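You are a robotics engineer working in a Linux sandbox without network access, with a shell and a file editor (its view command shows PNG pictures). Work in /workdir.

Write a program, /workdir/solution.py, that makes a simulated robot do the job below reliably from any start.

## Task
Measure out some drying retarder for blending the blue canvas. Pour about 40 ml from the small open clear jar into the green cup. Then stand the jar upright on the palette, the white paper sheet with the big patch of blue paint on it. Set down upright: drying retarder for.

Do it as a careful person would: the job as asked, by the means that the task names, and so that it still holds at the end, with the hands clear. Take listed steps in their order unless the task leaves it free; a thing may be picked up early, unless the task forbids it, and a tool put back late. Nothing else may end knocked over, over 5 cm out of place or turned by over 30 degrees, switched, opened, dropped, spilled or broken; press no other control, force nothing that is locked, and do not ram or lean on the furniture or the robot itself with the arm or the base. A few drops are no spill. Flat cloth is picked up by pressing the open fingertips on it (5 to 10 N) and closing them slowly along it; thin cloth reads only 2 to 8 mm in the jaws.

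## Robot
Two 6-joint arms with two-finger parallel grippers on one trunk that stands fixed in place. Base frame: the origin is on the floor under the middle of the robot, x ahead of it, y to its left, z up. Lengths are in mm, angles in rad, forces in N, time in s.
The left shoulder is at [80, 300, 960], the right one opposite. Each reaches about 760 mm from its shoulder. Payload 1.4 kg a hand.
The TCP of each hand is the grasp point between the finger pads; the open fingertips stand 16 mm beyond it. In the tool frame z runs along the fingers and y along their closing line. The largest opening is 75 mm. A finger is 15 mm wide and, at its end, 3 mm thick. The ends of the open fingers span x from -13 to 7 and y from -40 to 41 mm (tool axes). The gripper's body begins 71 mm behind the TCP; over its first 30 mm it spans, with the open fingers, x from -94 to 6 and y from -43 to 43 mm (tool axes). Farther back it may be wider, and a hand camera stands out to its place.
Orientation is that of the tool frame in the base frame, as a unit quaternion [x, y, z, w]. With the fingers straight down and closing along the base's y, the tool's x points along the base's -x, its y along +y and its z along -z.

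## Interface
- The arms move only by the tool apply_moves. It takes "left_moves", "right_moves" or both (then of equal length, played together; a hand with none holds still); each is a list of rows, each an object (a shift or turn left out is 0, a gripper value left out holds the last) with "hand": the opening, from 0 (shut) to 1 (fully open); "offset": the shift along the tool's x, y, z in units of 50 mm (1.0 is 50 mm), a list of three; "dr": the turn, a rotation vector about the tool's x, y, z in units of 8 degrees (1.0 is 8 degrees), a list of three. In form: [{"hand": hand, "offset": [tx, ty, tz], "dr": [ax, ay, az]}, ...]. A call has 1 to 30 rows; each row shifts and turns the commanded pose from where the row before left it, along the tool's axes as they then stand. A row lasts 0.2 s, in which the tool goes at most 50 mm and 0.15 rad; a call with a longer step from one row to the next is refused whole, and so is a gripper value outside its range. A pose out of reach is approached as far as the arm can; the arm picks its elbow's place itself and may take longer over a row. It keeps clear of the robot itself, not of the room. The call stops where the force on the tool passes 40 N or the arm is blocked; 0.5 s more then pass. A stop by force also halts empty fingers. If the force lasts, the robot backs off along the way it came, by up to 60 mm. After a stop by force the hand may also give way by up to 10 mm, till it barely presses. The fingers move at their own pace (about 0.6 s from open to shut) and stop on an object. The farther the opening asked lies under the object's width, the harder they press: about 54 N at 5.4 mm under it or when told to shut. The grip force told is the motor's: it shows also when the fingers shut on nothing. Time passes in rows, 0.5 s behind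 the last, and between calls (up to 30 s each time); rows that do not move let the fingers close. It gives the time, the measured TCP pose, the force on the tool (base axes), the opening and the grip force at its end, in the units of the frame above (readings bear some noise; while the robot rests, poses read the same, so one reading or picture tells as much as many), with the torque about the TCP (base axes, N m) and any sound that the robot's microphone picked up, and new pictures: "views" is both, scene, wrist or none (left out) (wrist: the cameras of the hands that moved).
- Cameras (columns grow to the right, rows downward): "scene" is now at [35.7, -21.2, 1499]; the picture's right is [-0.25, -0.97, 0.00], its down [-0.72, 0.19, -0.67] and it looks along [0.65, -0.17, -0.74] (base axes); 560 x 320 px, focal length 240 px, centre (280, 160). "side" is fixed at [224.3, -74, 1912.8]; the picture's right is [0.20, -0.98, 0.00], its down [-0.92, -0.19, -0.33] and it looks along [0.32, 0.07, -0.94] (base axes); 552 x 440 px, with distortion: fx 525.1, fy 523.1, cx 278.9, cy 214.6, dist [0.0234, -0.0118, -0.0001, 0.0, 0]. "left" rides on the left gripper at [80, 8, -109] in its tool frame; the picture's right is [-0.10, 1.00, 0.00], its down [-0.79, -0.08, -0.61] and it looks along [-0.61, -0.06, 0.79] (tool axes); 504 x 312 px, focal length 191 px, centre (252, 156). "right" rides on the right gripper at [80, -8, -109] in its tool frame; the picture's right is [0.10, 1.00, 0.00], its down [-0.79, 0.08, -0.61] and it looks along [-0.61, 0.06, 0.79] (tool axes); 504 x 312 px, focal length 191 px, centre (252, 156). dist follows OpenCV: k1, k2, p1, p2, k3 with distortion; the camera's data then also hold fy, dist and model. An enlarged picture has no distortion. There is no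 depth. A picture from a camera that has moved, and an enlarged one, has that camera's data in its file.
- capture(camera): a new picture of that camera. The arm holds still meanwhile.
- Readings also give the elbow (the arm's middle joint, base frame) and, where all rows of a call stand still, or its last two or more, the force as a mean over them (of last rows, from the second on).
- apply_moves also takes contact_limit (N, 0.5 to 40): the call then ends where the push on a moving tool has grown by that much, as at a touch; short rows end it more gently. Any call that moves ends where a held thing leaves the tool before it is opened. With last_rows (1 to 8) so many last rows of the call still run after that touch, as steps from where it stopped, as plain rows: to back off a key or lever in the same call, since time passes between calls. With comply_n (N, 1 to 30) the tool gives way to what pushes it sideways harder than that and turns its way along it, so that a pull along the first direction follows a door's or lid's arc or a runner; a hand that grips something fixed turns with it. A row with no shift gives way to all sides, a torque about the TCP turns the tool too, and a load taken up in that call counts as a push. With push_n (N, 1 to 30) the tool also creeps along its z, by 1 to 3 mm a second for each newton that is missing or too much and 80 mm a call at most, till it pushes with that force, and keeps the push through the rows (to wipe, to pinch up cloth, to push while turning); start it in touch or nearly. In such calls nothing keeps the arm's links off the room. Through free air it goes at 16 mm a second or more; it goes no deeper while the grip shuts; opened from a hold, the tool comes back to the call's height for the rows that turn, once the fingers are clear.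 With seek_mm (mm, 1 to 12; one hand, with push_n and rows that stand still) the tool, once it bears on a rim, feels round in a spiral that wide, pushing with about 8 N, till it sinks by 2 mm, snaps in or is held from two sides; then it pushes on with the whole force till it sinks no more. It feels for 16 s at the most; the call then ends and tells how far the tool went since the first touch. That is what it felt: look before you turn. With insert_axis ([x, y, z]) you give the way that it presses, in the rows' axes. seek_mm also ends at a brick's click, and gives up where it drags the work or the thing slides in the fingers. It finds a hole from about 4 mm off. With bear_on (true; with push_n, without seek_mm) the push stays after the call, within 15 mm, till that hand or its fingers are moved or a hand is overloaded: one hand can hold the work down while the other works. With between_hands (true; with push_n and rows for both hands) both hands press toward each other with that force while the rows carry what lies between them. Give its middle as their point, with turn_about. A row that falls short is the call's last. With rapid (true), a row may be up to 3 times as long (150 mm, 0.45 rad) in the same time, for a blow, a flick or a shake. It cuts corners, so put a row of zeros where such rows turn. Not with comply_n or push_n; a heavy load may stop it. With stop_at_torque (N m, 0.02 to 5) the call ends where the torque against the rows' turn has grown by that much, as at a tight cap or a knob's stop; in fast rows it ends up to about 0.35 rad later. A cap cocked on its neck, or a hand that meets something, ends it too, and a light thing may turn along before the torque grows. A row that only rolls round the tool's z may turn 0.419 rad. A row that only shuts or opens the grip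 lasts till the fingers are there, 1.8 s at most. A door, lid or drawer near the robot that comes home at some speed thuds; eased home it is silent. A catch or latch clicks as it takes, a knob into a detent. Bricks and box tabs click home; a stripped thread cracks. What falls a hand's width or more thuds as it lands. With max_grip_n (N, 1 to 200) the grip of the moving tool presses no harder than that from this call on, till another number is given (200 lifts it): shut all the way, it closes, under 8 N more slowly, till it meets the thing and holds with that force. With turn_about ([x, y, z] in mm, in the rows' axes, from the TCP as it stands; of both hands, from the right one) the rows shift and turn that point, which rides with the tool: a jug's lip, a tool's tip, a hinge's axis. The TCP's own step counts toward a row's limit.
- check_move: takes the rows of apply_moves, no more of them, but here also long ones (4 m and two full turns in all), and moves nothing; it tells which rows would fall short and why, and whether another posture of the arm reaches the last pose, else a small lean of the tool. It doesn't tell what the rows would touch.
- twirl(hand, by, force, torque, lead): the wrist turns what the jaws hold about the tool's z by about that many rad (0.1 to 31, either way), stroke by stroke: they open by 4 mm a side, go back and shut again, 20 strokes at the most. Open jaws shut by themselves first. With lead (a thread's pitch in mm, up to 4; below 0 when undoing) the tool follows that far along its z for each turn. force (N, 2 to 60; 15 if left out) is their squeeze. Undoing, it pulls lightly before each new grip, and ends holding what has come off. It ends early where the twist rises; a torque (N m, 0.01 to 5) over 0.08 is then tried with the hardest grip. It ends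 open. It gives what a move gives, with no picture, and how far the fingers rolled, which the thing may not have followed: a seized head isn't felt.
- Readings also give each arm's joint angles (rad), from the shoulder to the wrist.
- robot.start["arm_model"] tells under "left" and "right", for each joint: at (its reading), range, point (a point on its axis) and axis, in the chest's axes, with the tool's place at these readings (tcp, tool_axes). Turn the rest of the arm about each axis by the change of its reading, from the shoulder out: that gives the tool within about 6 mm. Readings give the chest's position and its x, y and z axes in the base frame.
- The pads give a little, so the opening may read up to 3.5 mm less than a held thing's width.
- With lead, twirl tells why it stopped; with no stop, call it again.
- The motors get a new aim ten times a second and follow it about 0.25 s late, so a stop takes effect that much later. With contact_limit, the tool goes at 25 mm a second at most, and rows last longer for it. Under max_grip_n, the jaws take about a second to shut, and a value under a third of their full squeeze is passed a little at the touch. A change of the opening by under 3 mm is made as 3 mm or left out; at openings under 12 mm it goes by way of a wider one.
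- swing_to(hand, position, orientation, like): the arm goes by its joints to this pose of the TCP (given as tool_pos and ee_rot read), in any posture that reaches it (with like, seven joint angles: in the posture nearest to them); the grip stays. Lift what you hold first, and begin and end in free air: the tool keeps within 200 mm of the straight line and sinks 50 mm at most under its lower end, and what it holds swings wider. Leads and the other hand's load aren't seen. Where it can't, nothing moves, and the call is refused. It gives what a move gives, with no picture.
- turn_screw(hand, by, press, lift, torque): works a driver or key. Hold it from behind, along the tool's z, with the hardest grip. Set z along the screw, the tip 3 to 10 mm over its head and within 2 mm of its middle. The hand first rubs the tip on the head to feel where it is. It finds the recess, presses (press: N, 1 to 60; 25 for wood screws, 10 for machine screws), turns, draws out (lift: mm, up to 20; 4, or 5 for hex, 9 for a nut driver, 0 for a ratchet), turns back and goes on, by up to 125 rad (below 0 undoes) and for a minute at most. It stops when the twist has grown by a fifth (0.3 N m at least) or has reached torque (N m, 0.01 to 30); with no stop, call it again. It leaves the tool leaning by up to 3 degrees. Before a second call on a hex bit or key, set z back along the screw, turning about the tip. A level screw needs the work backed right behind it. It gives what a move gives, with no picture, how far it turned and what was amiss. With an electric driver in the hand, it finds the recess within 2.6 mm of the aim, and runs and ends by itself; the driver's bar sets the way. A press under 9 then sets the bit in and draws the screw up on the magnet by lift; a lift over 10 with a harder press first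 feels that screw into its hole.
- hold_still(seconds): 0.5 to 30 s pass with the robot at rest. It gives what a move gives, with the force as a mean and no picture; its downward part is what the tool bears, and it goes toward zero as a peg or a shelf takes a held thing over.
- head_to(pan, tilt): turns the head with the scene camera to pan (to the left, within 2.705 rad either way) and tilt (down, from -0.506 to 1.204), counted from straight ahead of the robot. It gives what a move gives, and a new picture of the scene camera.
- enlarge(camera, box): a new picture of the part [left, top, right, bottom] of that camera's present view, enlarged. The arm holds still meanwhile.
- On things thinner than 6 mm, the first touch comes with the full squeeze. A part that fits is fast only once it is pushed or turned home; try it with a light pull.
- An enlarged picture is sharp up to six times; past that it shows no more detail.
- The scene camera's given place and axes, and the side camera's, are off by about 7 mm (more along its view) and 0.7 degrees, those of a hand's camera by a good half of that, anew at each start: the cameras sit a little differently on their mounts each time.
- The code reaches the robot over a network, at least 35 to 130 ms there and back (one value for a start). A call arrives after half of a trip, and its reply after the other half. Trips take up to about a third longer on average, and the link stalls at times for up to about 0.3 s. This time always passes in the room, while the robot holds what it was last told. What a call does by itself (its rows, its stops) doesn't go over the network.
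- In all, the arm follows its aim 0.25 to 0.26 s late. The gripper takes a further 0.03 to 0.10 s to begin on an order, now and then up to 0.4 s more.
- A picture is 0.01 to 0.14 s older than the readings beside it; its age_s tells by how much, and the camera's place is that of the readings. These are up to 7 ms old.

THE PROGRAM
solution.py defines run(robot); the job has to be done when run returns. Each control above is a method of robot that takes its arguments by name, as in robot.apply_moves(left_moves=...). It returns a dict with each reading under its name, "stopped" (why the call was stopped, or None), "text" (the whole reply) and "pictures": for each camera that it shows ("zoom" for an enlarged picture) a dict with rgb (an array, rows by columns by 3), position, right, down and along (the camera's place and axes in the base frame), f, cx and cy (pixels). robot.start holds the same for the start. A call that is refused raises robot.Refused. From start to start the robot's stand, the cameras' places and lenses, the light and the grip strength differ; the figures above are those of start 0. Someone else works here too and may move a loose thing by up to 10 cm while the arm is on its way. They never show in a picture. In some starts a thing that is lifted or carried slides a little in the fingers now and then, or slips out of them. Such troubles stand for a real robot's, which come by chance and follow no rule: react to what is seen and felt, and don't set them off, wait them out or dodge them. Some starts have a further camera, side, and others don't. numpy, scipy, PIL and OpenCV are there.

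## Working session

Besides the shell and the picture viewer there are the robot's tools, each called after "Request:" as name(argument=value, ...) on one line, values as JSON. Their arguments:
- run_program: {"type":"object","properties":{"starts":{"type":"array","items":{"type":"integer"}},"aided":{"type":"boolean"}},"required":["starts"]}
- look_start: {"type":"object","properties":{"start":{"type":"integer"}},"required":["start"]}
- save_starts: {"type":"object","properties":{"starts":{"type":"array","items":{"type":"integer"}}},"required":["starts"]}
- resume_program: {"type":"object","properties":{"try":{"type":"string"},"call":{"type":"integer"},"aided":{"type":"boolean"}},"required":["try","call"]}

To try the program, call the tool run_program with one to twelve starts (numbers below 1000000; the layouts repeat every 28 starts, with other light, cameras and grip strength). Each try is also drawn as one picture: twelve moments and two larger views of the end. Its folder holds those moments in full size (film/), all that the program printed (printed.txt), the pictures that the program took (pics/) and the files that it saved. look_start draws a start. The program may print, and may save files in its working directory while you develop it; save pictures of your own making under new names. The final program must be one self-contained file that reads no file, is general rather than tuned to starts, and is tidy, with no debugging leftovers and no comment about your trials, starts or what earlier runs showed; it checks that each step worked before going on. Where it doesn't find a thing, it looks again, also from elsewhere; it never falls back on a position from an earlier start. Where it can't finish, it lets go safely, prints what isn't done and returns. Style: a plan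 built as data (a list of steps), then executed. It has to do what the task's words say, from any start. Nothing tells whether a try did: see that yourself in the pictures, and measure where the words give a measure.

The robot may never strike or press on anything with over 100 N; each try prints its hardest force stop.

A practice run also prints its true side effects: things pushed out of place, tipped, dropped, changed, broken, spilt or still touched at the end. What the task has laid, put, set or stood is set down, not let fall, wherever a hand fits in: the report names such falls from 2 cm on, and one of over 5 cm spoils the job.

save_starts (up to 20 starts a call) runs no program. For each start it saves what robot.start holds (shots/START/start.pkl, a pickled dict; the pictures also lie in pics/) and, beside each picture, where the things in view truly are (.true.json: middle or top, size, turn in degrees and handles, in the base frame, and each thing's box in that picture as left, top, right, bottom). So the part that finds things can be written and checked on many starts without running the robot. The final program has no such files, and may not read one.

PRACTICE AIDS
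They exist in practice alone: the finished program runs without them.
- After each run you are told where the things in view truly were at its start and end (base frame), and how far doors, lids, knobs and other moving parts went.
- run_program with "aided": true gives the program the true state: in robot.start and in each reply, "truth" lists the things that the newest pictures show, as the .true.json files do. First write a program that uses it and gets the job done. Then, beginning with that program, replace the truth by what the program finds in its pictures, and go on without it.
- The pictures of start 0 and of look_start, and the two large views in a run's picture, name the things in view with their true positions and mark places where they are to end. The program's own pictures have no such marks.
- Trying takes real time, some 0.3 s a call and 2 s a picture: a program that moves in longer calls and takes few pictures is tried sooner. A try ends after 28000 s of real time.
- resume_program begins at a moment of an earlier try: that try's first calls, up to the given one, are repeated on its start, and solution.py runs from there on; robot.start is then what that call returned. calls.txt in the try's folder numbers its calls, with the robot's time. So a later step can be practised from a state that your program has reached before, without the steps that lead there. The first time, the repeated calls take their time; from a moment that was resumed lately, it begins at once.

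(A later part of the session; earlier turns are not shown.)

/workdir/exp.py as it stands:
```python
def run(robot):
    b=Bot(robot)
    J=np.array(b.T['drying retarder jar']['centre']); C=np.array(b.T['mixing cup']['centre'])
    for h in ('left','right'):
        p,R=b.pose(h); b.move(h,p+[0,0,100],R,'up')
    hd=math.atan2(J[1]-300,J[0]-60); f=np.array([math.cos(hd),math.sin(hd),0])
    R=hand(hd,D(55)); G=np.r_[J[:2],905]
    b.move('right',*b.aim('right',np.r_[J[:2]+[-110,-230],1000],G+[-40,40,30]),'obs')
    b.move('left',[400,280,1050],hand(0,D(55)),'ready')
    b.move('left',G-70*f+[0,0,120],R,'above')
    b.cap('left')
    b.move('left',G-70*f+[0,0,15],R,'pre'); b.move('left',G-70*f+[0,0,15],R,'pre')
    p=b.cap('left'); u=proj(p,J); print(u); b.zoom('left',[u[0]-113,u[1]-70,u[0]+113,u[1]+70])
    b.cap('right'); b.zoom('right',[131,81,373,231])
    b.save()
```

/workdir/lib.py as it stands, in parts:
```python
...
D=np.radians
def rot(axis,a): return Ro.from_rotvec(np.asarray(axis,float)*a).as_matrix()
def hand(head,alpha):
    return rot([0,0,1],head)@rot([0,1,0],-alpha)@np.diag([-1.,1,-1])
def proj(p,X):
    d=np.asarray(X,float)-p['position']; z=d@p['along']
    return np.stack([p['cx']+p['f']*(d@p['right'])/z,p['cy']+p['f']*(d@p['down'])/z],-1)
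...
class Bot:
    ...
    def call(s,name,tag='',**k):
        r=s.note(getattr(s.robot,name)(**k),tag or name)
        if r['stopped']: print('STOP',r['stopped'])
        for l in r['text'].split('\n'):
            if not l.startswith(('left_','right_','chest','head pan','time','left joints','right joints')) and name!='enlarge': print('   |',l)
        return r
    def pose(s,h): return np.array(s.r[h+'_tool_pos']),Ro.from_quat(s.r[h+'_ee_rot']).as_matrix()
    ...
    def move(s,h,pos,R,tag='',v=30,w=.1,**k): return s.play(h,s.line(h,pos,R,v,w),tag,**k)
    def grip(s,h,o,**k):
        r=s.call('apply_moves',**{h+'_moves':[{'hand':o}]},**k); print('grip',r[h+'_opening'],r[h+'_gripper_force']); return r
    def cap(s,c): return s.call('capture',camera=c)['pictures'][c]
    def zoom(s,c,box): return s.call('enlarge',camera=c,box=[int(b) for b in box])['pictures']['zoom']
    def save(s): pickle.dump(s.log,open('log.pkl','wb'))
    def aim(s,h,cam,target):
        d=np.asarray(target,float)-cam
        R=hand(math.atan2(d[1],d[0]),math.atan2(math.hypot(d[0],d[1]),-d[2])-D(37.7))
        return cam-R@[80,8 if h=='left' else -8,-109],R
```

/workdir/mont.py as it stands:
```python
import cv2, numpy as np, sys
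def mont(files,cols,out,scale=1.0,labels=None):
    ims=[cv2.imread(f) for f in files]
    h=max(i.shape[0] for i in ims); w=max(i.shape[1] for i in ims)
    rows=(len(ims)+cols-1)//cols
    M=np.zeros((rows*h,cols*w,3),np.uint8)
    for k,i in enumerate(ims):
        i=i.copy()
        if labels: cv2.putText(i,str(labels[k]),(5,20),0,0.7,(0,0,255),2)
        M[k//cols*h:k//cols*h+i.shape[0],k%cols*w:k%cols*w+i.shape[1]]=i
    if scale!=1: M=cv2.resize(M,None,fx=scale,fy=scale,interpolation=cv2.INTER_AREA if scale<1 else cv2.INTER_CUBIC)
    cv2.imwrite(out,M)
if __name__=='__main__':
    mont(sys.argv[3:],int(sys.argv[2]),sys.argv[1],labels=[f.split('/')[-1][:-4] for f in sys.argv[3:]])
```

Request:
run_program(starts=[1], aided=true)

```text
start 1: the program crashed; ended at 15 s after 6 calls; force stops 0; side effects: none; picture: runs/004_start1/film.png
truly, at the start (base frame, mm): drying retarder jar middle [493.0, -19.0, 901.0], turned 82.0 degrees; mixing cup middle [530.0, 300.0, 910.0], turned 90.0 degrees; palette sheet middle [595.0, -224.0, 862.0], its own corners [[773.0, -262.0, 860.0], [572.0, -43.0, 860.0], [426.0, -187.0, 896.0], [618.0, -404.0, 860.0]], 100% lying open; blue flat brush middle [440.0, 289.0, 866.0], turned -94.0 degrees; blue flat brush bristles middle [433.0, 184.0, 864.0], turned to 0.3 degrees (shut 0.0, open 55.0); reading glasses middle [473.0, 409.0, 876.0], turned 139.0 degrees; drying retarder jar lid middle [565.0, -419.0, 867.0], turned 90.0 degrees; glasses right arm middle [477.0, 421.0, 865.0], turned to 0.0 degrees (shut 0.0, open 87.0); glasses left arm middle [491.0, 421.0, 865.0], turned to -0.0 degrees (shut 0.0, open 77.0); clear dust cap middle [662.0, -370.0, 876.0], turned 90.0 degrees; titanium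 white tube cap middle [725.0, -386.0, 880.0], turned 78.0 degrees; titanium white paint tube middle [707.0, -448.0, 871.0], turned 78.0 degrees; rinse water tub middle [645.0, 431.0, 919.0], turned 147.0 degrees
truly, at the end (base frame, mm): drying retarder jar middle [493.0, -19.0, 901.0], turned 82.0 degrees; mixing cup middle [530.0, 300.0, 910.0], turned 90.0 degrees; palette sheet middle [595.0, -224.0, 862.0], its own corners [[773.0, -262.0, 860.0], [572.0, -43.0, 860.0], [426.0, -187.0, 896.0], [618.0, -404.0, 860.0]], 100% lying open; blue flat brush bristles middle [433.0, 184.0, 864.0], turned to 0.3 degrees (shut 0.0, open 55.0); blue flat brush middle [440.0, 289.0, 866.0], turned -94.0 degrees; drying retarder jar lid middle [565.0, -419.0, 867.0], turned 90.0 degrees; clear dust cap middle [662.0, -370.0, 876.0], turned 90.0 degrees; blue canvas middle [778.0, 0.0, 878.0], turned 131.0 degrees; titanium white tube cap middle [725.0, -386.0, 880.0], turned 78.0 degrees; reading glasses middle [473.0, 409.0, 876.0], turned 139.0 degrees; glasses right arm middle [477.0, 421.0, 865.0], turned to 0.0 degrees (shut 0.0, open 87.0); glasses left arm middle [491.0, 421.0, 865.0], turned to -0.0 degrees (shut 0.0, open 77.0); titanium white paint tube middle [707.0, -448.0, 871.0], turned 78.0 degrees
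truly, parts that move: blue flat brush bristles turns from 0 (shut) to 55 (open) degrees: 0.3 at the start, 0.3 to 0.3 on the way, 0.3 at the end; glasses right arm turns from 0 (shut) to 87 (open) degrees: 0 at the start, 0 to 0 on the way, 0 at the end; glasses left arm turns from 0 (shut) to 77 (open) degrees: -0 at the start, -0 to -0 on the way, -0 at the end; mist bottle button slides from 0 (shut) to 6 (open) mm: -0 at the start, -0 to -0 on the way, -0 at the end
up t 1.6 pos [303.5 302.2 983. ] err [-1.4 -0.1 -3.8] [-0.11  0.69 -0.11] F [1.7, 0.4, -2.1] open 74.9
up t 3.2 pos [ 397.9 -300.2  980.1] err [-0.2 -0.2 -4.9] [-0.12  0.8   0.  ] F [-0.5, 0.8, -2.5] open 74.9
obs t 8.2 pos [ 408.6 -121.9  971. ] err [ 0.5  -1.6   4.95] [-0.23 -0.47 -0.57] F [2.4, 0.2, 0.6] open 74.9
ready t 11.8 pos [ 401.3  281.1 1053.7] err [1.3 1.1 3.7] [-0.1  -0.13 -0.31] F [0.2, 1.6, 0.8] open 74.9
above t 15.2 pos [ 436.2   25.3 1025.3] err [-0.44  2.78  0.3 ] [ 0.15 -0.39  0.8 ] F [-2.8, 2.9, -1.7] open 74.9
   | taken
Traceback (most recent call last):
  File "solution.py", line 67, in run
    b.move('left',G-70*f+[0,0,15],R,'pre'); b.move('left',G-70*f+[0,0,15],R,'pre')
    ~~~~~~^^^^^^^^^^^^^^^^^^^^^^^^^^^^^^^^
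  File "solution.py", line 46, in move
    def move(s,h,pos,R,tag='',v=30,w=.1,**k): return s.play(h,s.line(h,pos,R,v,w),tag,**k)
                                                              ~~~~~~^^^^^^^^^^^^^
  File "solution.py", line 34, in line
    p0,R0=s.pose(h); pos=np.asarray(pos,float); rv=Ro.from_matrix(R@R0.T).as_rotvec()
          ~~~~~~^^^
  File "solution.py", line 27, in pose
    def pose(s,h): return np.array(s.r[h+'_tool_pos']),Ro.from_quat(s.r[h+'_ee_rot']).as_matrix()
                                   ~~~^^^^^^^^^^^^^^^
KeyError: 'left_tool_pos'
```

```bash
cd /workdir; sed -i 's/        s.r=r$/        s.r={**s.r,**r}/' lib.py; sed -i "s/and name!='enlarge'/and name not in('enlarge','capture')/" lib.py; sed -i 's/\[-110,-230\],1000/[-110,-300],1000/' exp.py; cat lib.py exp.py > solution.py
```

```text
(no output)
```

Request:
run_program(starts=[1], aided=true)

```text
start 1: the program ran to its end; ended at 19 s after 12 calls; force stops 0; side effects: none; picture: runs/005_start1/film.png
truly, at the start (base frame, mm): drying retarder jar middle [493.0, -19.0, 901.0], turned 82.0 degrees; mixing cup middle [530.0, 300.0, 910.0], turned 90.0 degrees; palette sheet middle [595.0, -224.0, 862.0], its own corners [[773.0, -262.0, 860.0], [572.0, -43.0, 860.0], [426.0, -187.0, 896.0], [618.0, -404.0, 860.0]], 100% lying open; blue flat brush middle [440.0, 289.0, 866.0], turned -94.0 degrees; blue flat brush bristles middle [433.0, 184.0, 864.0], turned to 0.3 degrees (shut 0.0, open 55.0); reading glasses middle [473.0, 409.0, 876.0], turned 139.0 degrees; drying retarder jar lid middle [565.0, -419.0, 867.0], turned 90.0 degrees; glasses right arm middle [477.0, 421.0, 865.0], turned to 0.0 degrees (shut 0.0, open 87.0); glasses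 left arm middle [491.0, 421.0, 865.0], turned to -0.0 degrees (shut 0.0, open 77.0); clear dust cap middle [662.0, -370.0, 876.0], turned 90.0 degrees; titanium white tube cap middle [725.0, -386.0, 880.0], turned 78.0 degrees; titanium white paint tube middle [707.0, -448.0, 871.0], turned 78.0 degrees; rinse water tub middle [645.0, 431.0, 919.0], turned 147.0 degrees
truly, at the end (base frame, mm): drying retarder jar middle [493.0, -19.0, 901.0], turned 82.0 degrees; mixing cup middle [530.0, 300.0, 910.0], turned 90.0 degrees; palette sheet middle [595.0, -224.0, 862.0], its own corners [[773.0, -262.0, 860.0], [572.0, -43.0, 860.0], [426.0, -187.0, 896.0], [618.0, -404.0, 860.0]], 100% lying open; blue flat brush bristles middle [433.0, 184.0, 864.0], turned to 0.3 degrees (shut 0.0, open 55.0); blue flat brush middle [440.0, 289.0, 866.0], turned -94.0 degrees; drying retarder jar lid middle [565.0, -419.0, 867.0], turned 90.0 degrees; clear dust cap middle [662.0, -370.0, 876.0], turned 90.0 degrees; blue canvas middle [778.0, 0.0, 878.0], turned 131.0 degrees; titanium white tube cap middle [725.0, -386.0, 880.0], turned 78.0 degrees; reading glasses middle [473.0, 409.0, 876.0], turned 139.0 degrees; titanium white paint tube middle [707.0, -448.0, 871.0], turned 78.0 degrees; glasses right arm middle [477.0, 421.0, 865.0], turned to 0.0 degrees (shut 0.0, open 87.0); glasses left arm middle [491.0, 421.0, 865.0], turned to -0.0 degrees (shut 0.0, open 77.0)
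truly, parts that move: blue flat brush bristles turns from 0 (shut) to 55 (open) degrees: 0.3 at the start, 0.3 to 0.3 on the way, 0.3 at the end; glasses right arm turns from 0 (shut) to 87 (open) degrees: 0 at the start, 0 to 0 on the way, 0 at the end; glasses left arm turns from 0 (shut) to 77 (open) degrees: -0 at the start, -0 to -0 on the way, -0 at the end; mist bottle button slides from 0 (shut) to 6 (open) mm: -0 at the start, -0 to -0 on the way, -0 at the end
up t 1.6 pos [303.5 302.2 983. ] err [-1.4 -0.1 -3.8] [-0.11  0.69 -0.11] F [1.7, 0.4, -2.1] open 74.9
up t 3.2 pos [ 397.9 -300.2  980.1] err [-0.2 -0.2 -4.9] [-0.12  0.8   0.  ] F [-0.5, 0.8, -2.5] open 74.9
obs t 8.4 pos [ 403.9 -189.5  976.5] err [ 2.07 -1.63  4.68] [-0.6  -0.54 -0.93] F [2.6, -0.5, 0.7] open 74.9
ready t 12.0 pos [ 400.6  280.6 1054. ] err [0.6 0.6 4. ] [-0.1  -0.18 -0.05] F [-0.4, 2.1, 0.5] open 74.9
above t 15.4 pos [ 435.    25.  1024.5] err [-1.64  2.48 -0.5 ] [ 0.17 -0.02  0.48] F [0.6, -0.8, 0.1] open 74.9
pre t 17.3 pos [441.1  18.4 927.8] err [ 4.46 -4.12  7.8 ] [-0.24 -0.97 -0.13] F [-0.1, 0.5, 2.9] open 74.9
pre t 18.1 pos [436.2  20.9 919.7] err [-0.44 -1.62 -0.3 ] [-0.01 -0.13 -0.54] F [-1.5, -0.8, 1.8] open 74.9
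[256.62 132.01]
```

```bash
cd /workdir; ls runs/005_start1/pics; python3 mont.py view/a.png 3 $(ls runs/005_start1/pics/*.png | grep -v 000_)
```

```text
000_left.json
000_left.png
000_right.json
000_right.png
000_scene.json
000_scene.png
000_side.json
000_side.png
008_left.json
008_left.png
011_left.json
011_left.png
012_zoom.json
012_zoom.png
013_right.json
013_right.png
014_zoom.json
014_zoom.png
```

View /workdir/view/a.png

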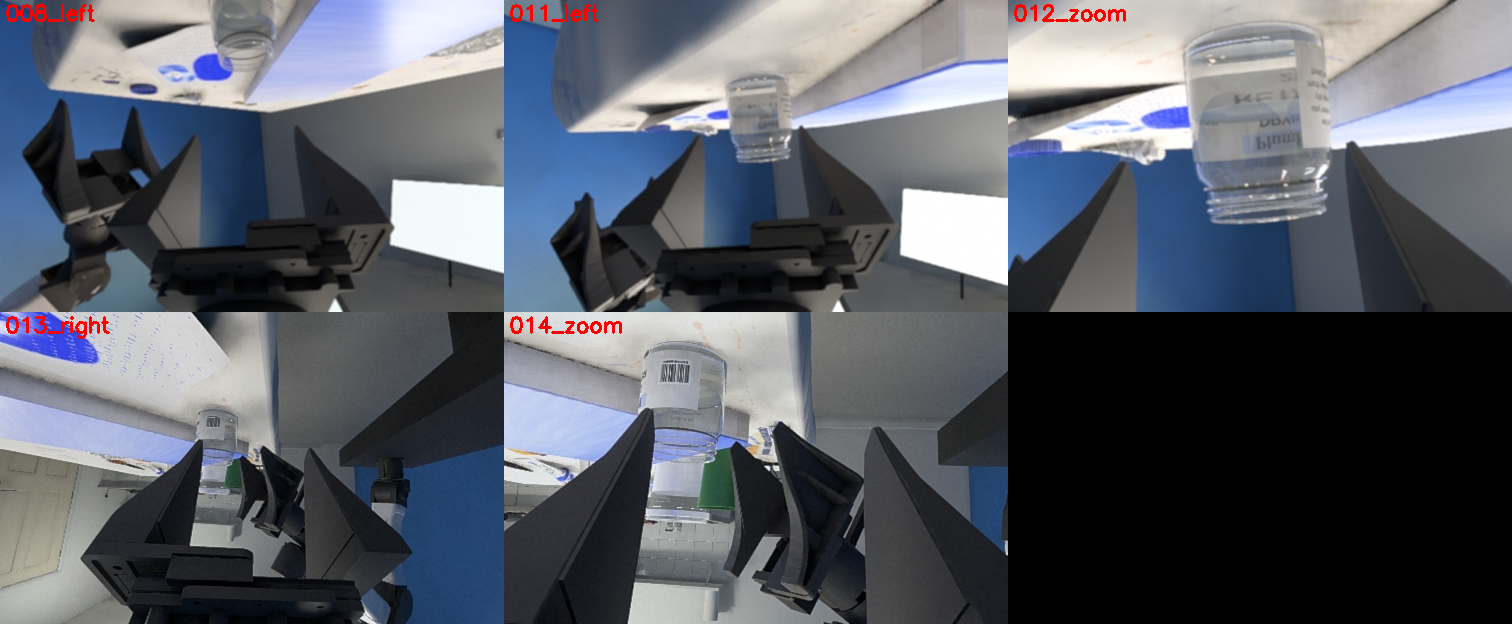

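View /workdir/runs/005_start1/film.png

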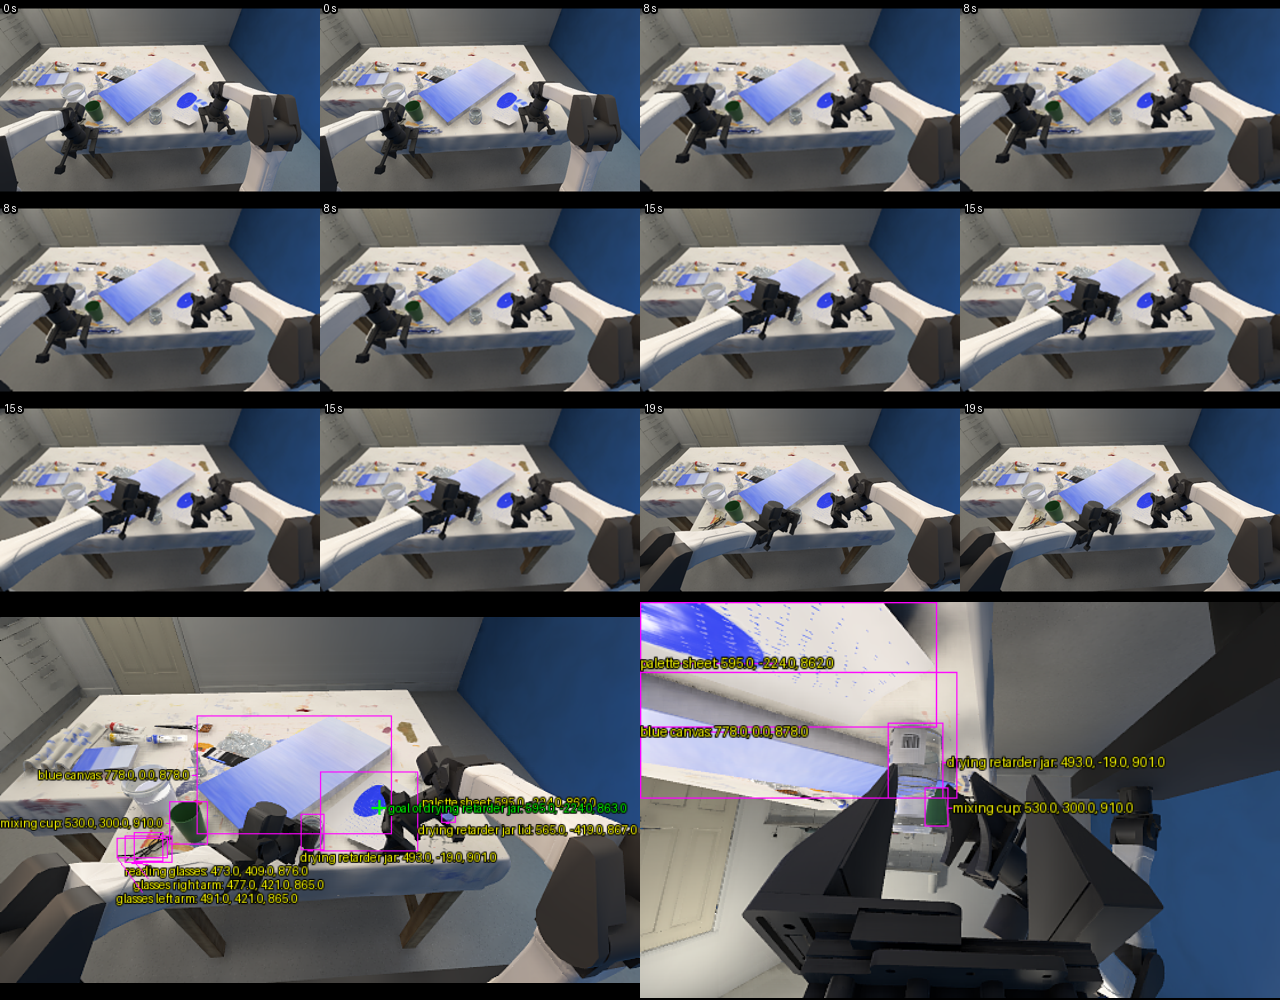

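```bash
cd /workdir; cat > exp.py <<'E'
def run(robot):
    b=Bot(robot)
    print(list(robot.start))
    b.call('hold_still',seconds=.5)
    J=np.array([493,-19,901.]); C=np.array([530,300,910.])
    hd=math.atan2(J[1]-300,J[0]-60); f=np.array([math.cos(hd),math.sin(hd),0]); l=np.array([-f[1],f[0],0])
    R=hand(hd,D(55)); G=np.r_[J[:2],905]
    b.zoom('left',[252-81,118-50,252+81,118+50])
    b.move('left',G+5*l,R,'grasp',v=10)
    b.zoom('left',[252-113,150-70,252+113,150+70])
    b.move('left',G+5*l,R,'grasp',v=10)
    b.grip('left',0)
    b.zoom('left',[252-113,150-70,252+113,150+70])
    b.zoom('right',[151,71,313,171])
    b.move('left',G+[0,0,60],R,'lift',v=10)
    b.zoom('left',[252-113,150-70,252+113,150+70])
    b.zoom('right',[131,81,373,231])
    b.move('right',[400,-300,1050],hand(0,D(55)),'park')
    b.save()
E
cat lib.py exp.py > solution.py
```

```text
(no output)
```

Request:
resume_program(try="runs/005_start1", call=8, aided=true)

```text
start 1: the program ran to its end; ended at 32 s after 12 calls; force stops 0; side effects: none; picture: runs/006_start1/film.png
truly, at the start (base frame, mm): drying retarder jar middle [493.0, -19.0, 901.0], turned 82.0 degrees; mixing cup middle [530.0, 300.0, 910.0], turned 90.0 degrees; palette sheet middle [595.0, -224.0, 862.0], its own corners [[773.0, -262.0, 860.0], [572.0, -43.0, 860.0], [426.0, -187.0, 896.0], [618.0, -404.0, 860.0]], 100% lying open; blue flat brush middle [440.0, 289.0, 866.0], turned -94.0 degrees; blue flat brush bristles middle [433.0, 184.0, 864.0], turned to 0.3 degrees (shut 0.0, open 55.0); reading glasses middle [473.0, 409.0, 876.0], turned 139.0 degrees; drying retarder jar lid middle [565.0, -419.0, 867.0], turned 90.0 degrees; glasses right arm middle [477.0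, 421.0, 865.0], turned to 0.0 degrees (shut 0.0, open 87.0); glasses left arm middle [491.0, 421.0, 865.0], turned to -0.0 degrees (shut 0.0, open 77.0); clear dust cap middle [662.0, -370.0, 876.0], turned 90.0 degrees; titanium white tube cap middle [725.0, -386.0, 880.0], turned 78.0 degrees; titanium white paint tube middle [707.0, -448.0, 871.0], turned 78.0 degrees; rinse water tub middle [645.0, 431.0, 919.0], turned 147.0 degrees
truly, at the end (base frame, mm): drying retarder jar middle [486.0, -13.0, 901.0], turned 80.0 degrees; mixing cup middle [530.0, 300.0, 910.0], turned 90.0 degrees; palette sheet middle [595.0, -224.0, 862.0], its own corners [[773.0, -262.0, 860.0], [572.0, -43.0, 860.0], [426.0, -187.0, 896.0], [618.0, -404.0, 860.0]], 100% lying open; blue flat brush bristles middle [433.0, 184.0, 864.0], turned to 0.3 degrees (shut 0.0, open 55.0); drying retarder jar lid middle [565.0, -419.0, 867.0], turned 90.0 degrees; blue canvas middle [778.0, 0.0, 878.0], turned 131.0 degrees; blue flat brush middle [440.0, 289.0, 866.0], turned -94.0 degrees; clear dust cap middle [662.0, -370.0, 876.0], turned 90.0 degrees; titanium white tube cap middle [725.0, -386.0, 880.0], turned 78.0 degrees; titanium white paint tube middle [707.0, -448.0, 871.0], turned 78.0 degrees; reading glasses middle [473.0, 409.0, 876.0], turned 139.0 degrees
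truly, parts that move: blue flat brush bristles turns from 0 (shut) to 55 (open) degrees: 0.3 at the start, 0.3 to 0.3 on the way, 0.3 at the end; glasses right arm turns from 0 (shut) to 87 (open) degrees: 0 at the start, 0 to 0 on the way, 0 at the end; glasses left arm turns from 0 (shut) to 77 (open) degrees: -0 at the start, -0 to -0 on the way, -0 at the end; mist bottle button slides from 0 (shut) to 6 (open) mm: -0 at the start, -0 to -0 on the way, -0 at the end
['stopped', 'text', 'time', 'left_tool_pos', 'left_ee_rot', 'left_contact_force', 'left_ft_torque', 'left_opening', 'left_gripper_force', 'left_joint angles', 'left_elbow', 'right_tool_pos', 'right_ee_rot', 'right_contact_force', 'right_ft_torque', 'right_opening', 'right_gripper_force', 'right_joint angles', 'right_elbow', "left joints allow a turn about the tool's z of", 'chest position', 'chest axes', 'head pan, tilt', 'truth', 'pictures', 'arm_model']
grasp t 22.1 pos [492.7 -12.3 900.5] err [-3.27  2.67 -4.5 ] [-0.06  0.27  0.3 ] F [-4.4, 3.1, -1.2] open 74.9
grasp t 23.0 pos [496.9 -14.9 905.8] err [0.93 0.07 0.8 ] [ 0.01 -0.02  0.01] F [-2.4, 0.9, 0.0] open 74.9
grip 66.1 56.9
STOP stopped in row 9 (left hand): the held thing left the tool; the commanded pose is now the measured one
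   | stopped in row 9 (left hand): the held thing left the tool; the commanded pose is now the measured one
lift t 27.3 pos [494.2 -18.  952.1] err [  1.2   1.  -12.9] [ 1.07  1.03 -0.32] F [-0.2, 1.0, -1.5] open 0.0
park t 32.4 pos [ 400.3 -299.8 1046.2] err [ 0.3  0.2 -3.8] [-0.11  0.74  0.72] F [1.1, -1.5, 0.6] open 74.9
```

```bash
cd /workdir; ls runs/006_start1/pics; python3 mont.py view/a.png 3 $(ls runs/006_start1/pics/*.png | grep -v 000_)
```

```text
013_zoom.json
013_zoom.png
016_zoom.json
016_zoom.png
019_zoom.json
019_zoom.png
020_zoom.json
020_zoom.png
023_zoom.json
023_zoom.png
024_zoom.json
024_zoom.png
```

View /workdir/view/a.png

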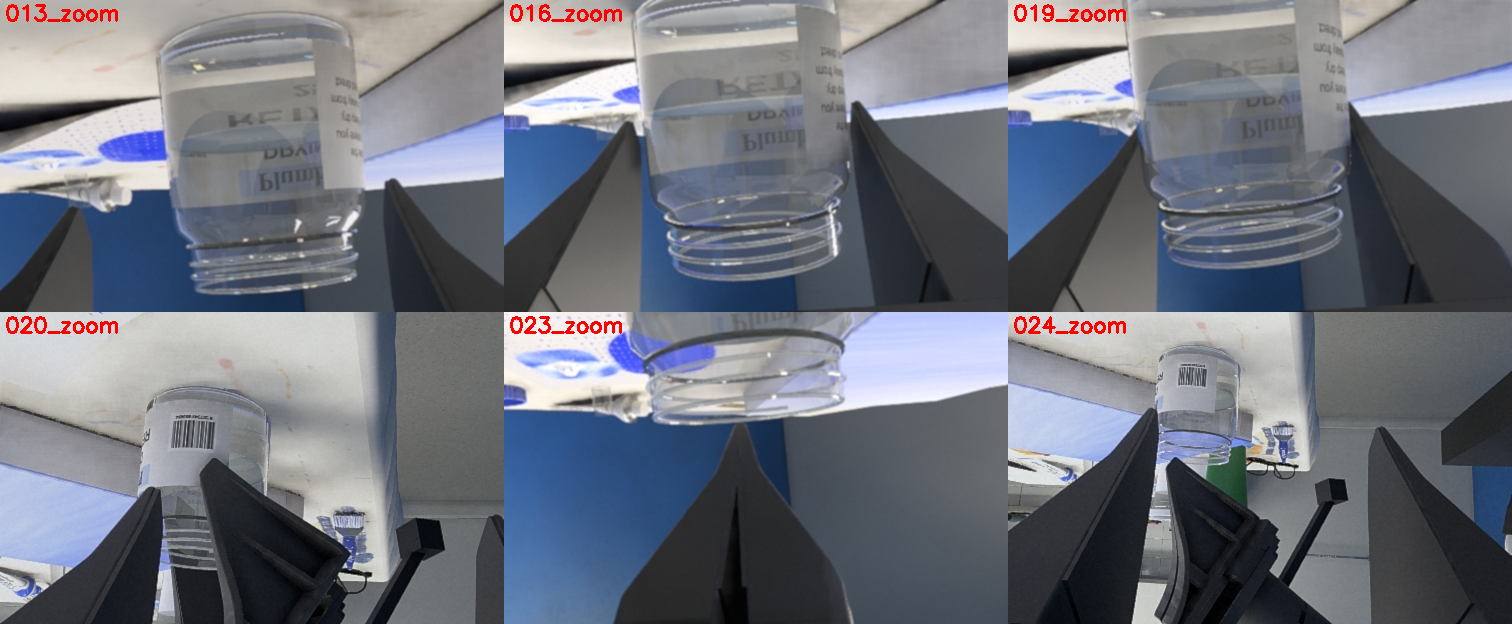

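```bash
cd /workdir; cat > exp.py <<'E'
def run(robot):
    b=Bot(robot)
    b.call('hold_still',seconds=.5)
    J=np.array([493,-19,901.]); C=np.array([530,300,910.])
    hd=math.atan2(J[1]-300,J[0]-60); f=np.array([math.cos(hd),math.sin(hd),0]); l=np.array([-f[1],f[0],0])
    R=hand(hd,D(55)); G=np.r_[J[:2],888]+4*l+2*f
    jar=lambda: print('   JAR',b.T['drying retarder jar'])
    b.move('left',G-50*f,R,'grasp',v=10)
    b.move('left',G,R,'grasp',v=10)
    b.move('left',G,R,'grasp',v=10)
    b.zoom('left',[252-113,150-70,252+113,150+70])
    b.grip('left',0)
    b.zoom('left',[252-113,150-70,252+113,150+70])
    b.zoom('right',[151,71,313,171]); jar()
    b.move('left',G+[0,0,60],R,'lift',v=10)
    b.zoom('left',[252-113,150-70,252+113,150+70])
    b.zoom('right',[131,81,373,231]); jar()
    b.move('left',G+[0,0,130],R,'lift',v=15)
    b.move('left',[500,200,1010],hand(D(20),D(55)),'carry',v=20)
    b.cap('left'); jar()
    b.move('right',*b.aim('right',np.array([400,-30,1030.]),[530,300,980]),'obs')
    b.cap('right'); jar()
    b.save()
E
cat lib.py exp.py > solution.py
```

```text
(no output)
```

Request:
resume_program(try="runs/005_start1", call=8, aided=true)

```text
start 1: the program ran to its end; ended at 39 s after 16 calls; force stops 0; side effects: retarder is still touched; picture: runs/007_start1/film.png
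truly, at the start (base frame, mm): drying retarder jar middle [493.0, -19.0, 901.0], turned 82.0 degrees; mixing cup middle [530.0, 300.0, 910.0], turned 90.0 degrees; palette sheet middle [595.0, -224.0, 862.0], its own corners [[773.0, -262.0, 860.0], [572.0, -43.0, 860.0], [426.0, -187.0, 896.0], [618.0, -404.0, 860.0]], 100% lying open; blue flat brush middle [440.0, 289.0, 866.0], turned -94.0 degrees; blue flat brush bristles middle [433.0, 184.0, 864.0], turned to 0.3 degrees (shut 0.0, open 55.0); reading glasses middle [473.0, 409.0, 876.0], turned 139.0 degrees; drying retarder jar lid middle [565.0, -419.0, 867.0], turned 90.0 degrees; glasses right arm middle [477.0, 421.0, 865.0], turned to 0.0 degrees (shut 0.0, open 87.0); glasses left arm middle [491.0, 421.0, 865.0], turned to -0.0 degrees (shut 0.0, open 77.0); clear dust cap middle [662.0, -370.0, 876.0], turned 90.0 degrees; titanium white tube cap middle [725.0, -386.0, 880.0], turned 78.0 degrees; titanium white paint tube middle [707.0, -448.0, 871.0], turned 78.0 degrees; rinse water tub middle [645.0, 431.0, 919.0], turned 147.0 degrees
truly, at the end (base frame, mm): drying retarder jar middle [494.0, 189.0, 1024.0], turned 136.0 degrees; mixing cup middle [530.0, 300.0, 910.0], turned 90.0 degrees; palette sheet middle [595.0, -224.0, 862.0], its own corners [[773.0, -262.0, 860.0], [572.0, -43.0, 860.0], [426.0, -187.0, 896.0], [618.0, -404.0, 860.0]], 100% lying open; blue flat brush bristles middle [433.0, 184.0, 864.0], turned to 0.3 degrees (shut 0.0, open 55.0); blue flat brush middle [440.0, 289.0, 866.0], turned -94.0 degrees; reading glasses middle [473.0, 409.0, 876.0], turned 139.0 degrees; glasses left arm middle [491.0, 421.0, 865.0], turned to -0.0 degrees (shut 0.0, open 77.0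); glasses right arm middle [477.0, 421.0, 865.0], turned to 0.0 degrees (shut 0.0, open 87.0); rinse water tub middle [645.0, 431.0, 919.0], turned 147.0 degrees; mist bottle button middle [786.0, 342.0, 957.0], slid to -0.0 (shut 0.0, open 6.0); mist bottle pump head middle [786.0, 342.0, 907.0], turned -20.0 degrees; mist bottle middle [786.0, 342.0, 897.0], turned -20.0 degrees; blue canvas middle [778.0, 0.0, 878.0], turned 131.0 degrees; black canvas label middle [874.0, 275.0, 861.0], its own corners [[861.0, 186.0, 868.0], [944.0, 334.0, 860.0], [888.0, 365.0, 860.0], [805.0, 217.0, 869.0]], 100% lying open
truly, parts that move: blue flat brush bristles turns from 0 (shut) to 55 (open) degrees: 0.3 at the start, 0.3 to 0.3 on the way, 0.3 at the end; glasses right arm turns from 0 (shut) to 87 (open) degrees: 0 at the start, 0 to 0 on the way, 0 at the end; glasses left arm turns from 0 (shut) to 77 (open) degrees: -0 at the start, -0 to -0 on the way, -0 at the end; mist bottle button slides from 0 (shut) to 6 (open) mm: -0 at the start, -0 to -0 on the way, -0 at the end
grasp t 21.0 pos [451.5  16.8 881.4] err [-5.23  4.11 -6.6 ] [0.28 0.97 0.1 ] F [-1.7, 1.2, 0.3] open 74.9
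grasp t 23.4 pos [499.2 -19.1 891.4] err [ 2.22 -2.13  3.4 ] [-0.44 -0.41  0.11] F [-4.6, 2.4, 0.3] open 74.9
grasp t 24.2 pos [498.9 -18.4 890.9] err [ 1.92 -1.43  2.9 ] [-0.26 -0.36  0.04] F [-0.4, 0.0, 0.1] open 74.9
grip 66.1 56.8
   JAR {'name': 'drying retarder jar', 'centre': [492.0, -21.0, 901.0], 'size': [67.0, 67.0, 82.0], 'yaw': 82.0, 'tilt': 0, 'foot_top_z': [860.0, 942.0]}
lift t 28.5 pos [491.1 -11.1 920.8] err [ -5.88   5.87 -27.2 ] [2.12 2.95 0.17] F [3.4, -2.9, -3.9] open 66.1
   JAR {'name': 'drying retarder jar', 'centre': [484.0, -14.0, 930.0], 'size': [67.0, 67.0, 82.0], 'yaw': 82.0, 'tilt': 4, 'foot_top_z': [886.0, 974.0]}
lift t 31.3 pos [ 496.8  -16.2 1018.8] err [-0.18  0.77  0.8 ] [ 0.5   0.46 -0.1 ] F [6.0, -3.6, -1.1] open 66.1
carry t 35.3 pos [ 501.1  193.7 1012.9] err [ 1.1 -6.3  2.9] [-1.34 -1.23 -1.33] F [2.1, -1.7, -1.1] open 66.1
   JAR {'name': 'drying retarder jar', 'centre': [495.0, 189.0, 1024.0], 'size': [67.0, 67.0, 82.0], 'yaw': 136.0, 'tilt': 4, 'foot_top_z': [980.0, 1067.0]}
obs t 39.0 pos [ 437.    96.7 1016. ] err [-4.44 -0.32  8.19] [ 1.01 -0.55  0.96] F [-9.2, -7.7, -4.5] open 74.9
   JAR {'name': 'drying retarder jar', 'centre': [494.0, 189.0, 1024.0], 'size': [67.0, 67.0, 82.0], 'yaw': 136.0, 'tilt': 4, 'foot_top_z': [980.0, 1067.0]}
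```

```bash
cd /workdir; cat > last.sh <<'E'
#!/bin/bash
# montage of a run's own pictures
d=$1; cols=${2:-3}
python3 mont.py view/a.png $cols $(ls $d/pics/*.png | grep -v 000_ | sed -n "${3:-1,12}p")
E
chmod +x last.sh; ./last.sh runs/007_start1; cat runs/007_start1/calls.txt
```

```text
1 1.6 s apply_moves
2 3.2 s apply_moves
3 8.4 s apply_moves
4 12.0 s apply_moves
5 15.4 s apply_moves
6 15.5 s capture
7 17.3 s apply_moves
8 18.1 s apply_moves
9 19.2 s hold_still
10 21.0 s apply_moves
11 23.4 s apply_moves
12 24.2 s apply_moves
13 24.3 s enlarge
14 25.9 s apply_moves
15 26.0 s enlarge
16 26.1 s enlarge
17 28.5 s apply_moves
18 28.6 s enlarge
19 28.7 s enlarge
20 31.3 s apply_moves
21 35.3 s apply_moves
22 35.4 s capture
23 39.0 s apply_moves
24 39.1 s capture
```

View /workdir/view/a.png

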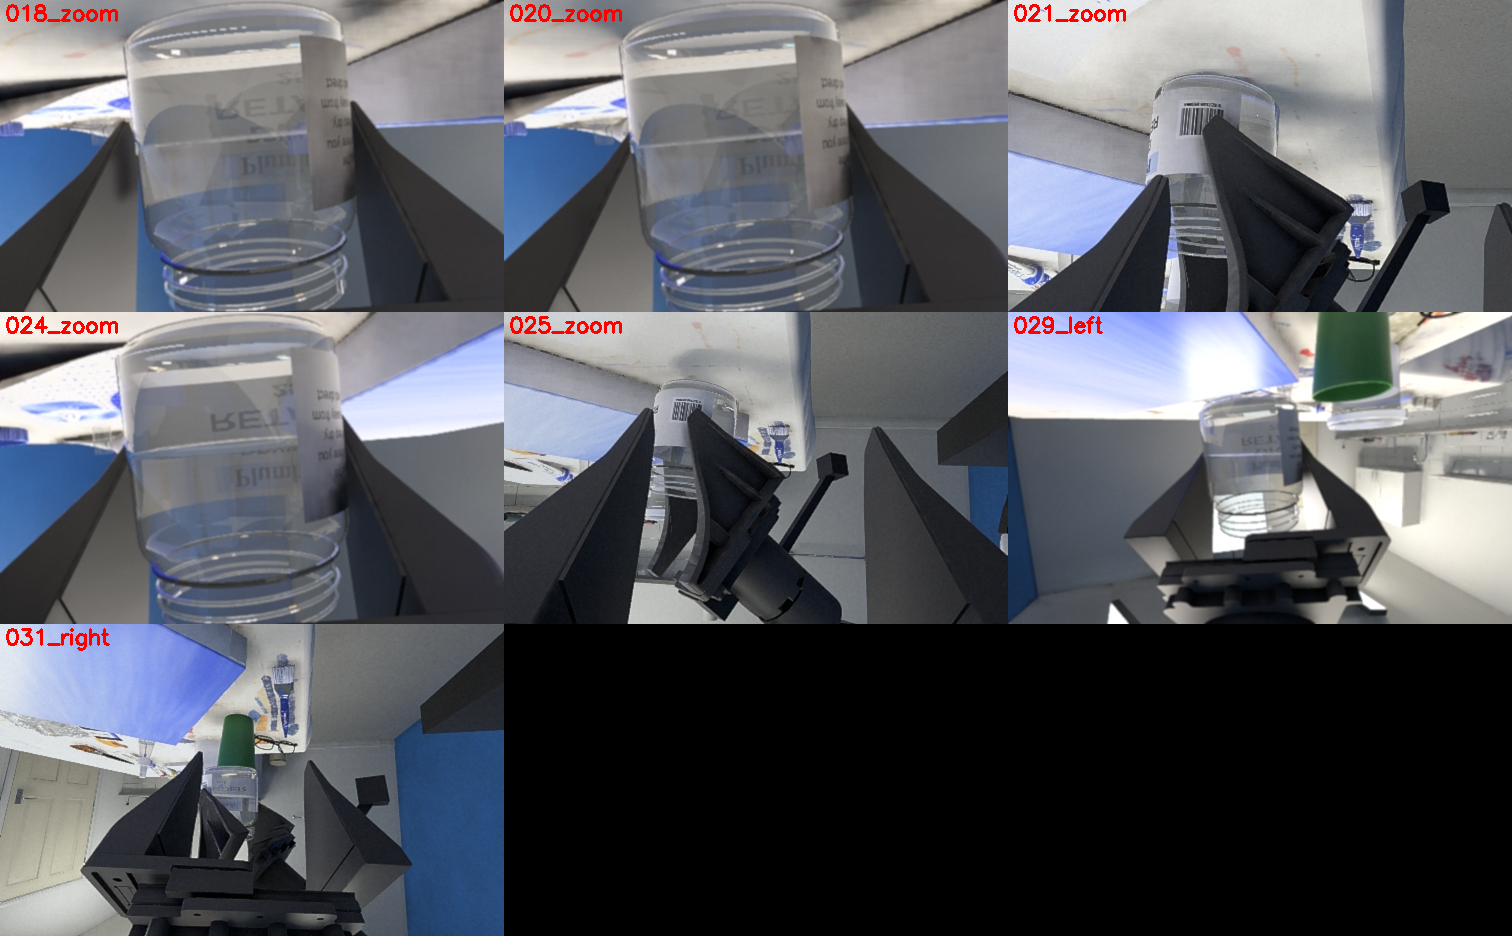

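```bash
cd /workdir; cat > exp.py <<'E'
def run(robot):
    b=Bot(robot)
    b.call('hold_still',seconds=.5)
    C=np.array([530,300,910.])
    def jar():
        t=b.T['drying retarder jar']; print('   JAR',t['centre'],t['tilt'],t['yaw'],[k for k in t], b.T['mixing cup'])
    b.move('right',*b.aim('right',np.array([430,-110,1060.]),[530,300,1030]),'obs')
    s=b.call('head_to',pan=.5,tilt=.8)['pictures']['scene']
    hd=D(20); phi=D(60); R0=hand(hd,D(55)); pd=np.array([math.cos(hd+phi),math.sin(hd+phi),0]); ax=np.cross([0,0,1],pd)
    off=np.array([-6,-5,11.])
    for th in (25,40,48,51,54,57,60,63,66,40,0):
        T=rot(ax,D(th)); lip=np.r_[C[:2],995+max(0,45-th)*1.3]-12*pd
        cen=lip-T@(28*pd+[0,0,41])
        b.move('left',cen-off,T@R0,f'th {th}',v=15,w=.06)
        z=b.zoom('left',[252-130,165-80,252+130,165+80]); jar()
        off=np.array(b.T['drying retarder jar']['centre'])-b.pose('left')[0]
        if th>=48:
            u=proj(s,[530,285,975]); b.zoom('scene',[u[0]-47,u[1]-27,u[0]+47,u[1]+27])
            b.zoom('right',[252-60,140-37,252+60,140+37])
        b.call('hold_still',seconds=1)
    b.save()
E
cat lib.py exp.py > solution.py
```

```text
(no output)
```

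Request:
resume_program(try="runs/007_start1", call=22, aided=true)

```text
start 1: the program ran to its end; ended at 80 s after 51 calls; force stops 0; side effects: retarder was dropped, not set down; picture: runs/008_start1/film.png
truly, at the start (base frame, mm): drying retarder jar middle [493.0, -19.0, 901.0], turned 82.0 degrees; mixing cup middle [530.0, 300.0, 910.0], turned 90.0 degrees; palette sheet middle [595.0, -224.0, 862.0], its own corners [[773.0, -262.0, 860.0], [572.0, -43.0, 860.0], [426.0, -187.0, 896.0], [618.0, -404.0, 860.0]], 100% lying open; blue flat brush middle [440.0, 289.0, 866.0], turned -94.0 degrees; blue flat brush bristles middle [433.0, 184.0, 864.0], turned to 0.3 degrees (shut 0.0, open 55.0); reading glasses middle [473.0, 409.0, 876.0], turned 139.0 degrees; drying retarder jar lid middle [565.0, -419.0, 867.0], turned 90.0 degrees; glasses right arm middle [477.0, 421.0, 865.0], turned to 0.0 degrees (shut 0.0, open 87.0); glasses left arm middle [491.0, 421.0, 865.0], turned to -0.0 degrees (shut 0.0, open 77.0); clear dust cap middle [662.0, -370.0, 876.0], turned 90.0 degrees; titanium white tube cap middle [725.0, -386.0, 880.0], turned 78.0 degrees; titanium white paint tube middle [707.0, -448.0, 871.0], turned 78.0 degrees; rinse water tub middle [645.0, 431.0, 919.0], turned 147.0 degrees
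truly, at the end (base frame, mm): drying retarder jar middle [482.0, -27.0, 901.0], turned 72.0 degrees; mixing cup middle [530.0, 300.0, 910.0], turned 90.0 degrees; palette sheet middle [595.0, -224.0, 862.0], its own corners [[773.0, -262.0, 860.0], [572.0, -43.0, 860.0], [426.0, -187.0, 896.0], [618.0, -404.0, 860.0]], 100% lying open; rinse water tub middle [645.0, 431.0, 919.0], turned 147.0 degrees; glasses left arm middle [491.0, 421.0, 865.0], turned to -0.0 degrees (shut 0.0, open 77.0); reading glasses middle [473.0, 409.0, 876.0], turned 139.0 degrees; glasses right arm middle [477.0, 421.0, 865.0], turned to 0.0 degrees (shut 0.0, open 87.0); blue flat brush bristles middle [433.0, 184.0, 864.0], turned to 0.3 degrees (shut 0.0, open 55.0); blue flat brush middle [440.0, 289.0, 866.0], turned -94.0 degrees; mist bottle button middle [786.0, 342.0, 957.0], slid to -0.0 (shut 0.0, open 6.0); mist bottle pump head middle [786.0, 342.0, 907.0], turned -20.0 degrees; mist bottle middle [786.0, 342.0, 897.0], turned -20.0 degrees; blue canvas middle [778.0, 0.0, 878.0], turned 131.0 degrees; striped study canvas middle [875.0, 685.0, 869.0], turned 96.0 degrees
truly, parts that move: blue flat brush bristles turns from 0 (shut) to 55 (open) degrees: 0.3 at the start, 0.3 to 0.3 on the way, 0.3 at the end; glasses right arm turns from 0 (shut) to 87 (open) degrees: 0 at the start, 0 to 0 on the way, 0 at the end; glasses left arm turns from 0 (shut) to 77 (open) degrees: -0 at the start, -0 to -0 on the way, -0 at the end; mist bottle button slides from 0 (shut) to 6 (open) mm: -0 at the start, -0 to -0 on the way, -0 at the end
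ch, approached as far as the arm can: row 2 (row 2: the arm can't take that pose from this posture; short by 3.0 mm and 0.0 rad)
th 60 t 65.7 pos [ 554.5  503.7 1061.1] err [ -37.72 -265.73  -98.45] [20.33 -3.22  0.52] F [1.7, -0.4, 0.3] open 0.0
   JAR [482.0, -27.0, 901.0] 0 72.0 ['name', 'centre', 'size', 'yaw', 'tilt', 'foot_top_z'] {'name': 'mixing cup', 'centre': [530.0, 300.0, 910.0], 'size': [74.0, 72.0, 100.0], 'yaw': 90.0, 'tilt': 0, 'foot_top_z': [860.0, 960.0]}
   | left hand out of reach, approached as far as the arm can: row 2 (row 2: the arm can't take that pose from this posture; short by 3.0 mm and 0.0 rad)
th 63 t 68.6 pos [ 553.5  504.6 1070.5] err [ -38.37 -265.79  -90.93] [23.7  -5.16  0.5 ] F [-3.7, -2.3, -0.6] open 0.0
   JAR [482.0, -27.0, 901.0] 0 72.0 ['name', 'centre', 'size', 'yaw', 'tilt', 'foot_top_z'] {'name': 'mixing cup', 'centre': [530.0, 300.0, 910.0], 'size': [74.0, 72.0, 100.0], 'yaw': 90.0, 'tilt': 0, 'foot_top_z': [860.0, 960.0]}
   | left hand out of reach, approached as far as the arm can: row 2 (row 2: the arm can't take that pose from this posture; short by 3.0 mm and 0.0 rad)
th 66 t 71.5 pos [ 552.9  505.1 1064.6] err [ -38.03 -266.58 -108.8 ] [26.09 -4.76  0.41] F [-2.3, -2.1, -0.4] open 0.0
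   JAR [482.0, -27.0, 901.0] 0 72.0 ['name', 'centre', 'size', 'yaw', 'tilt', 'foot_top_z'] {'name': 'mixing cup', 'centre': [530.0, 300.0, 910.0], 'size': [74.0, 72.0, 100.0], 'yaw': 90.0, 'tilt': 0, 'foot_top_z': [860.0, 960.0]}
   | left hand out of reach, approached as far as the arm can: row 3 (row 3: the arm can't take that pose from this posture; short by 4.0 mm and 0.0 rad)
th 40 t 74.8 pos [ 552.5  508.2 1068. ] err [ -38.02 -265.01  -83.69] [ 0.92 -0.95  0.41] F [-0.9, -1.4, 0.1] open 0.0
   JAR [482.0, -27.0, 901.0] 0 72.0 ['name', 'centre', 'size', 'yaw', 'tilt', 'foot_top_z'] {'name': 'mixing cup', 'centre': [530.0, 300.0, 910.0], 'size': [74.0, 72.0, 100.0], 'yaw': 90.0, 'tilt': 0, 'foot_top_z': [860.0, 960.0]}
   | left hand out of reach, approached as far as the arm can: row 3 (row 3: the arm can't take that pose from this posture; short by 6.0 mm and 0.017 rad)
th 0 t 78.7 pos [ 549.8  513.3 1067. ] err [ -43.75 -282.51 -112.5 ] [-38.3    5.81   0.32] F [-1.1, -1.1, 0.9] open 0.0
   JAR [482.0, -27.0, 901.0] 0 72.0 ['name', 'centre', 'size', 'yaw', 'tilt', 'foot_top_z'] {'name': 'mixing cup', 'centre': [530.0, 300.0, 910.0], 'size': [74.0, 72.0, 100.0], 'yaw': 90.0, 'tilt': 0, 'foot_top_z': [860.0, 960.0]}
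```

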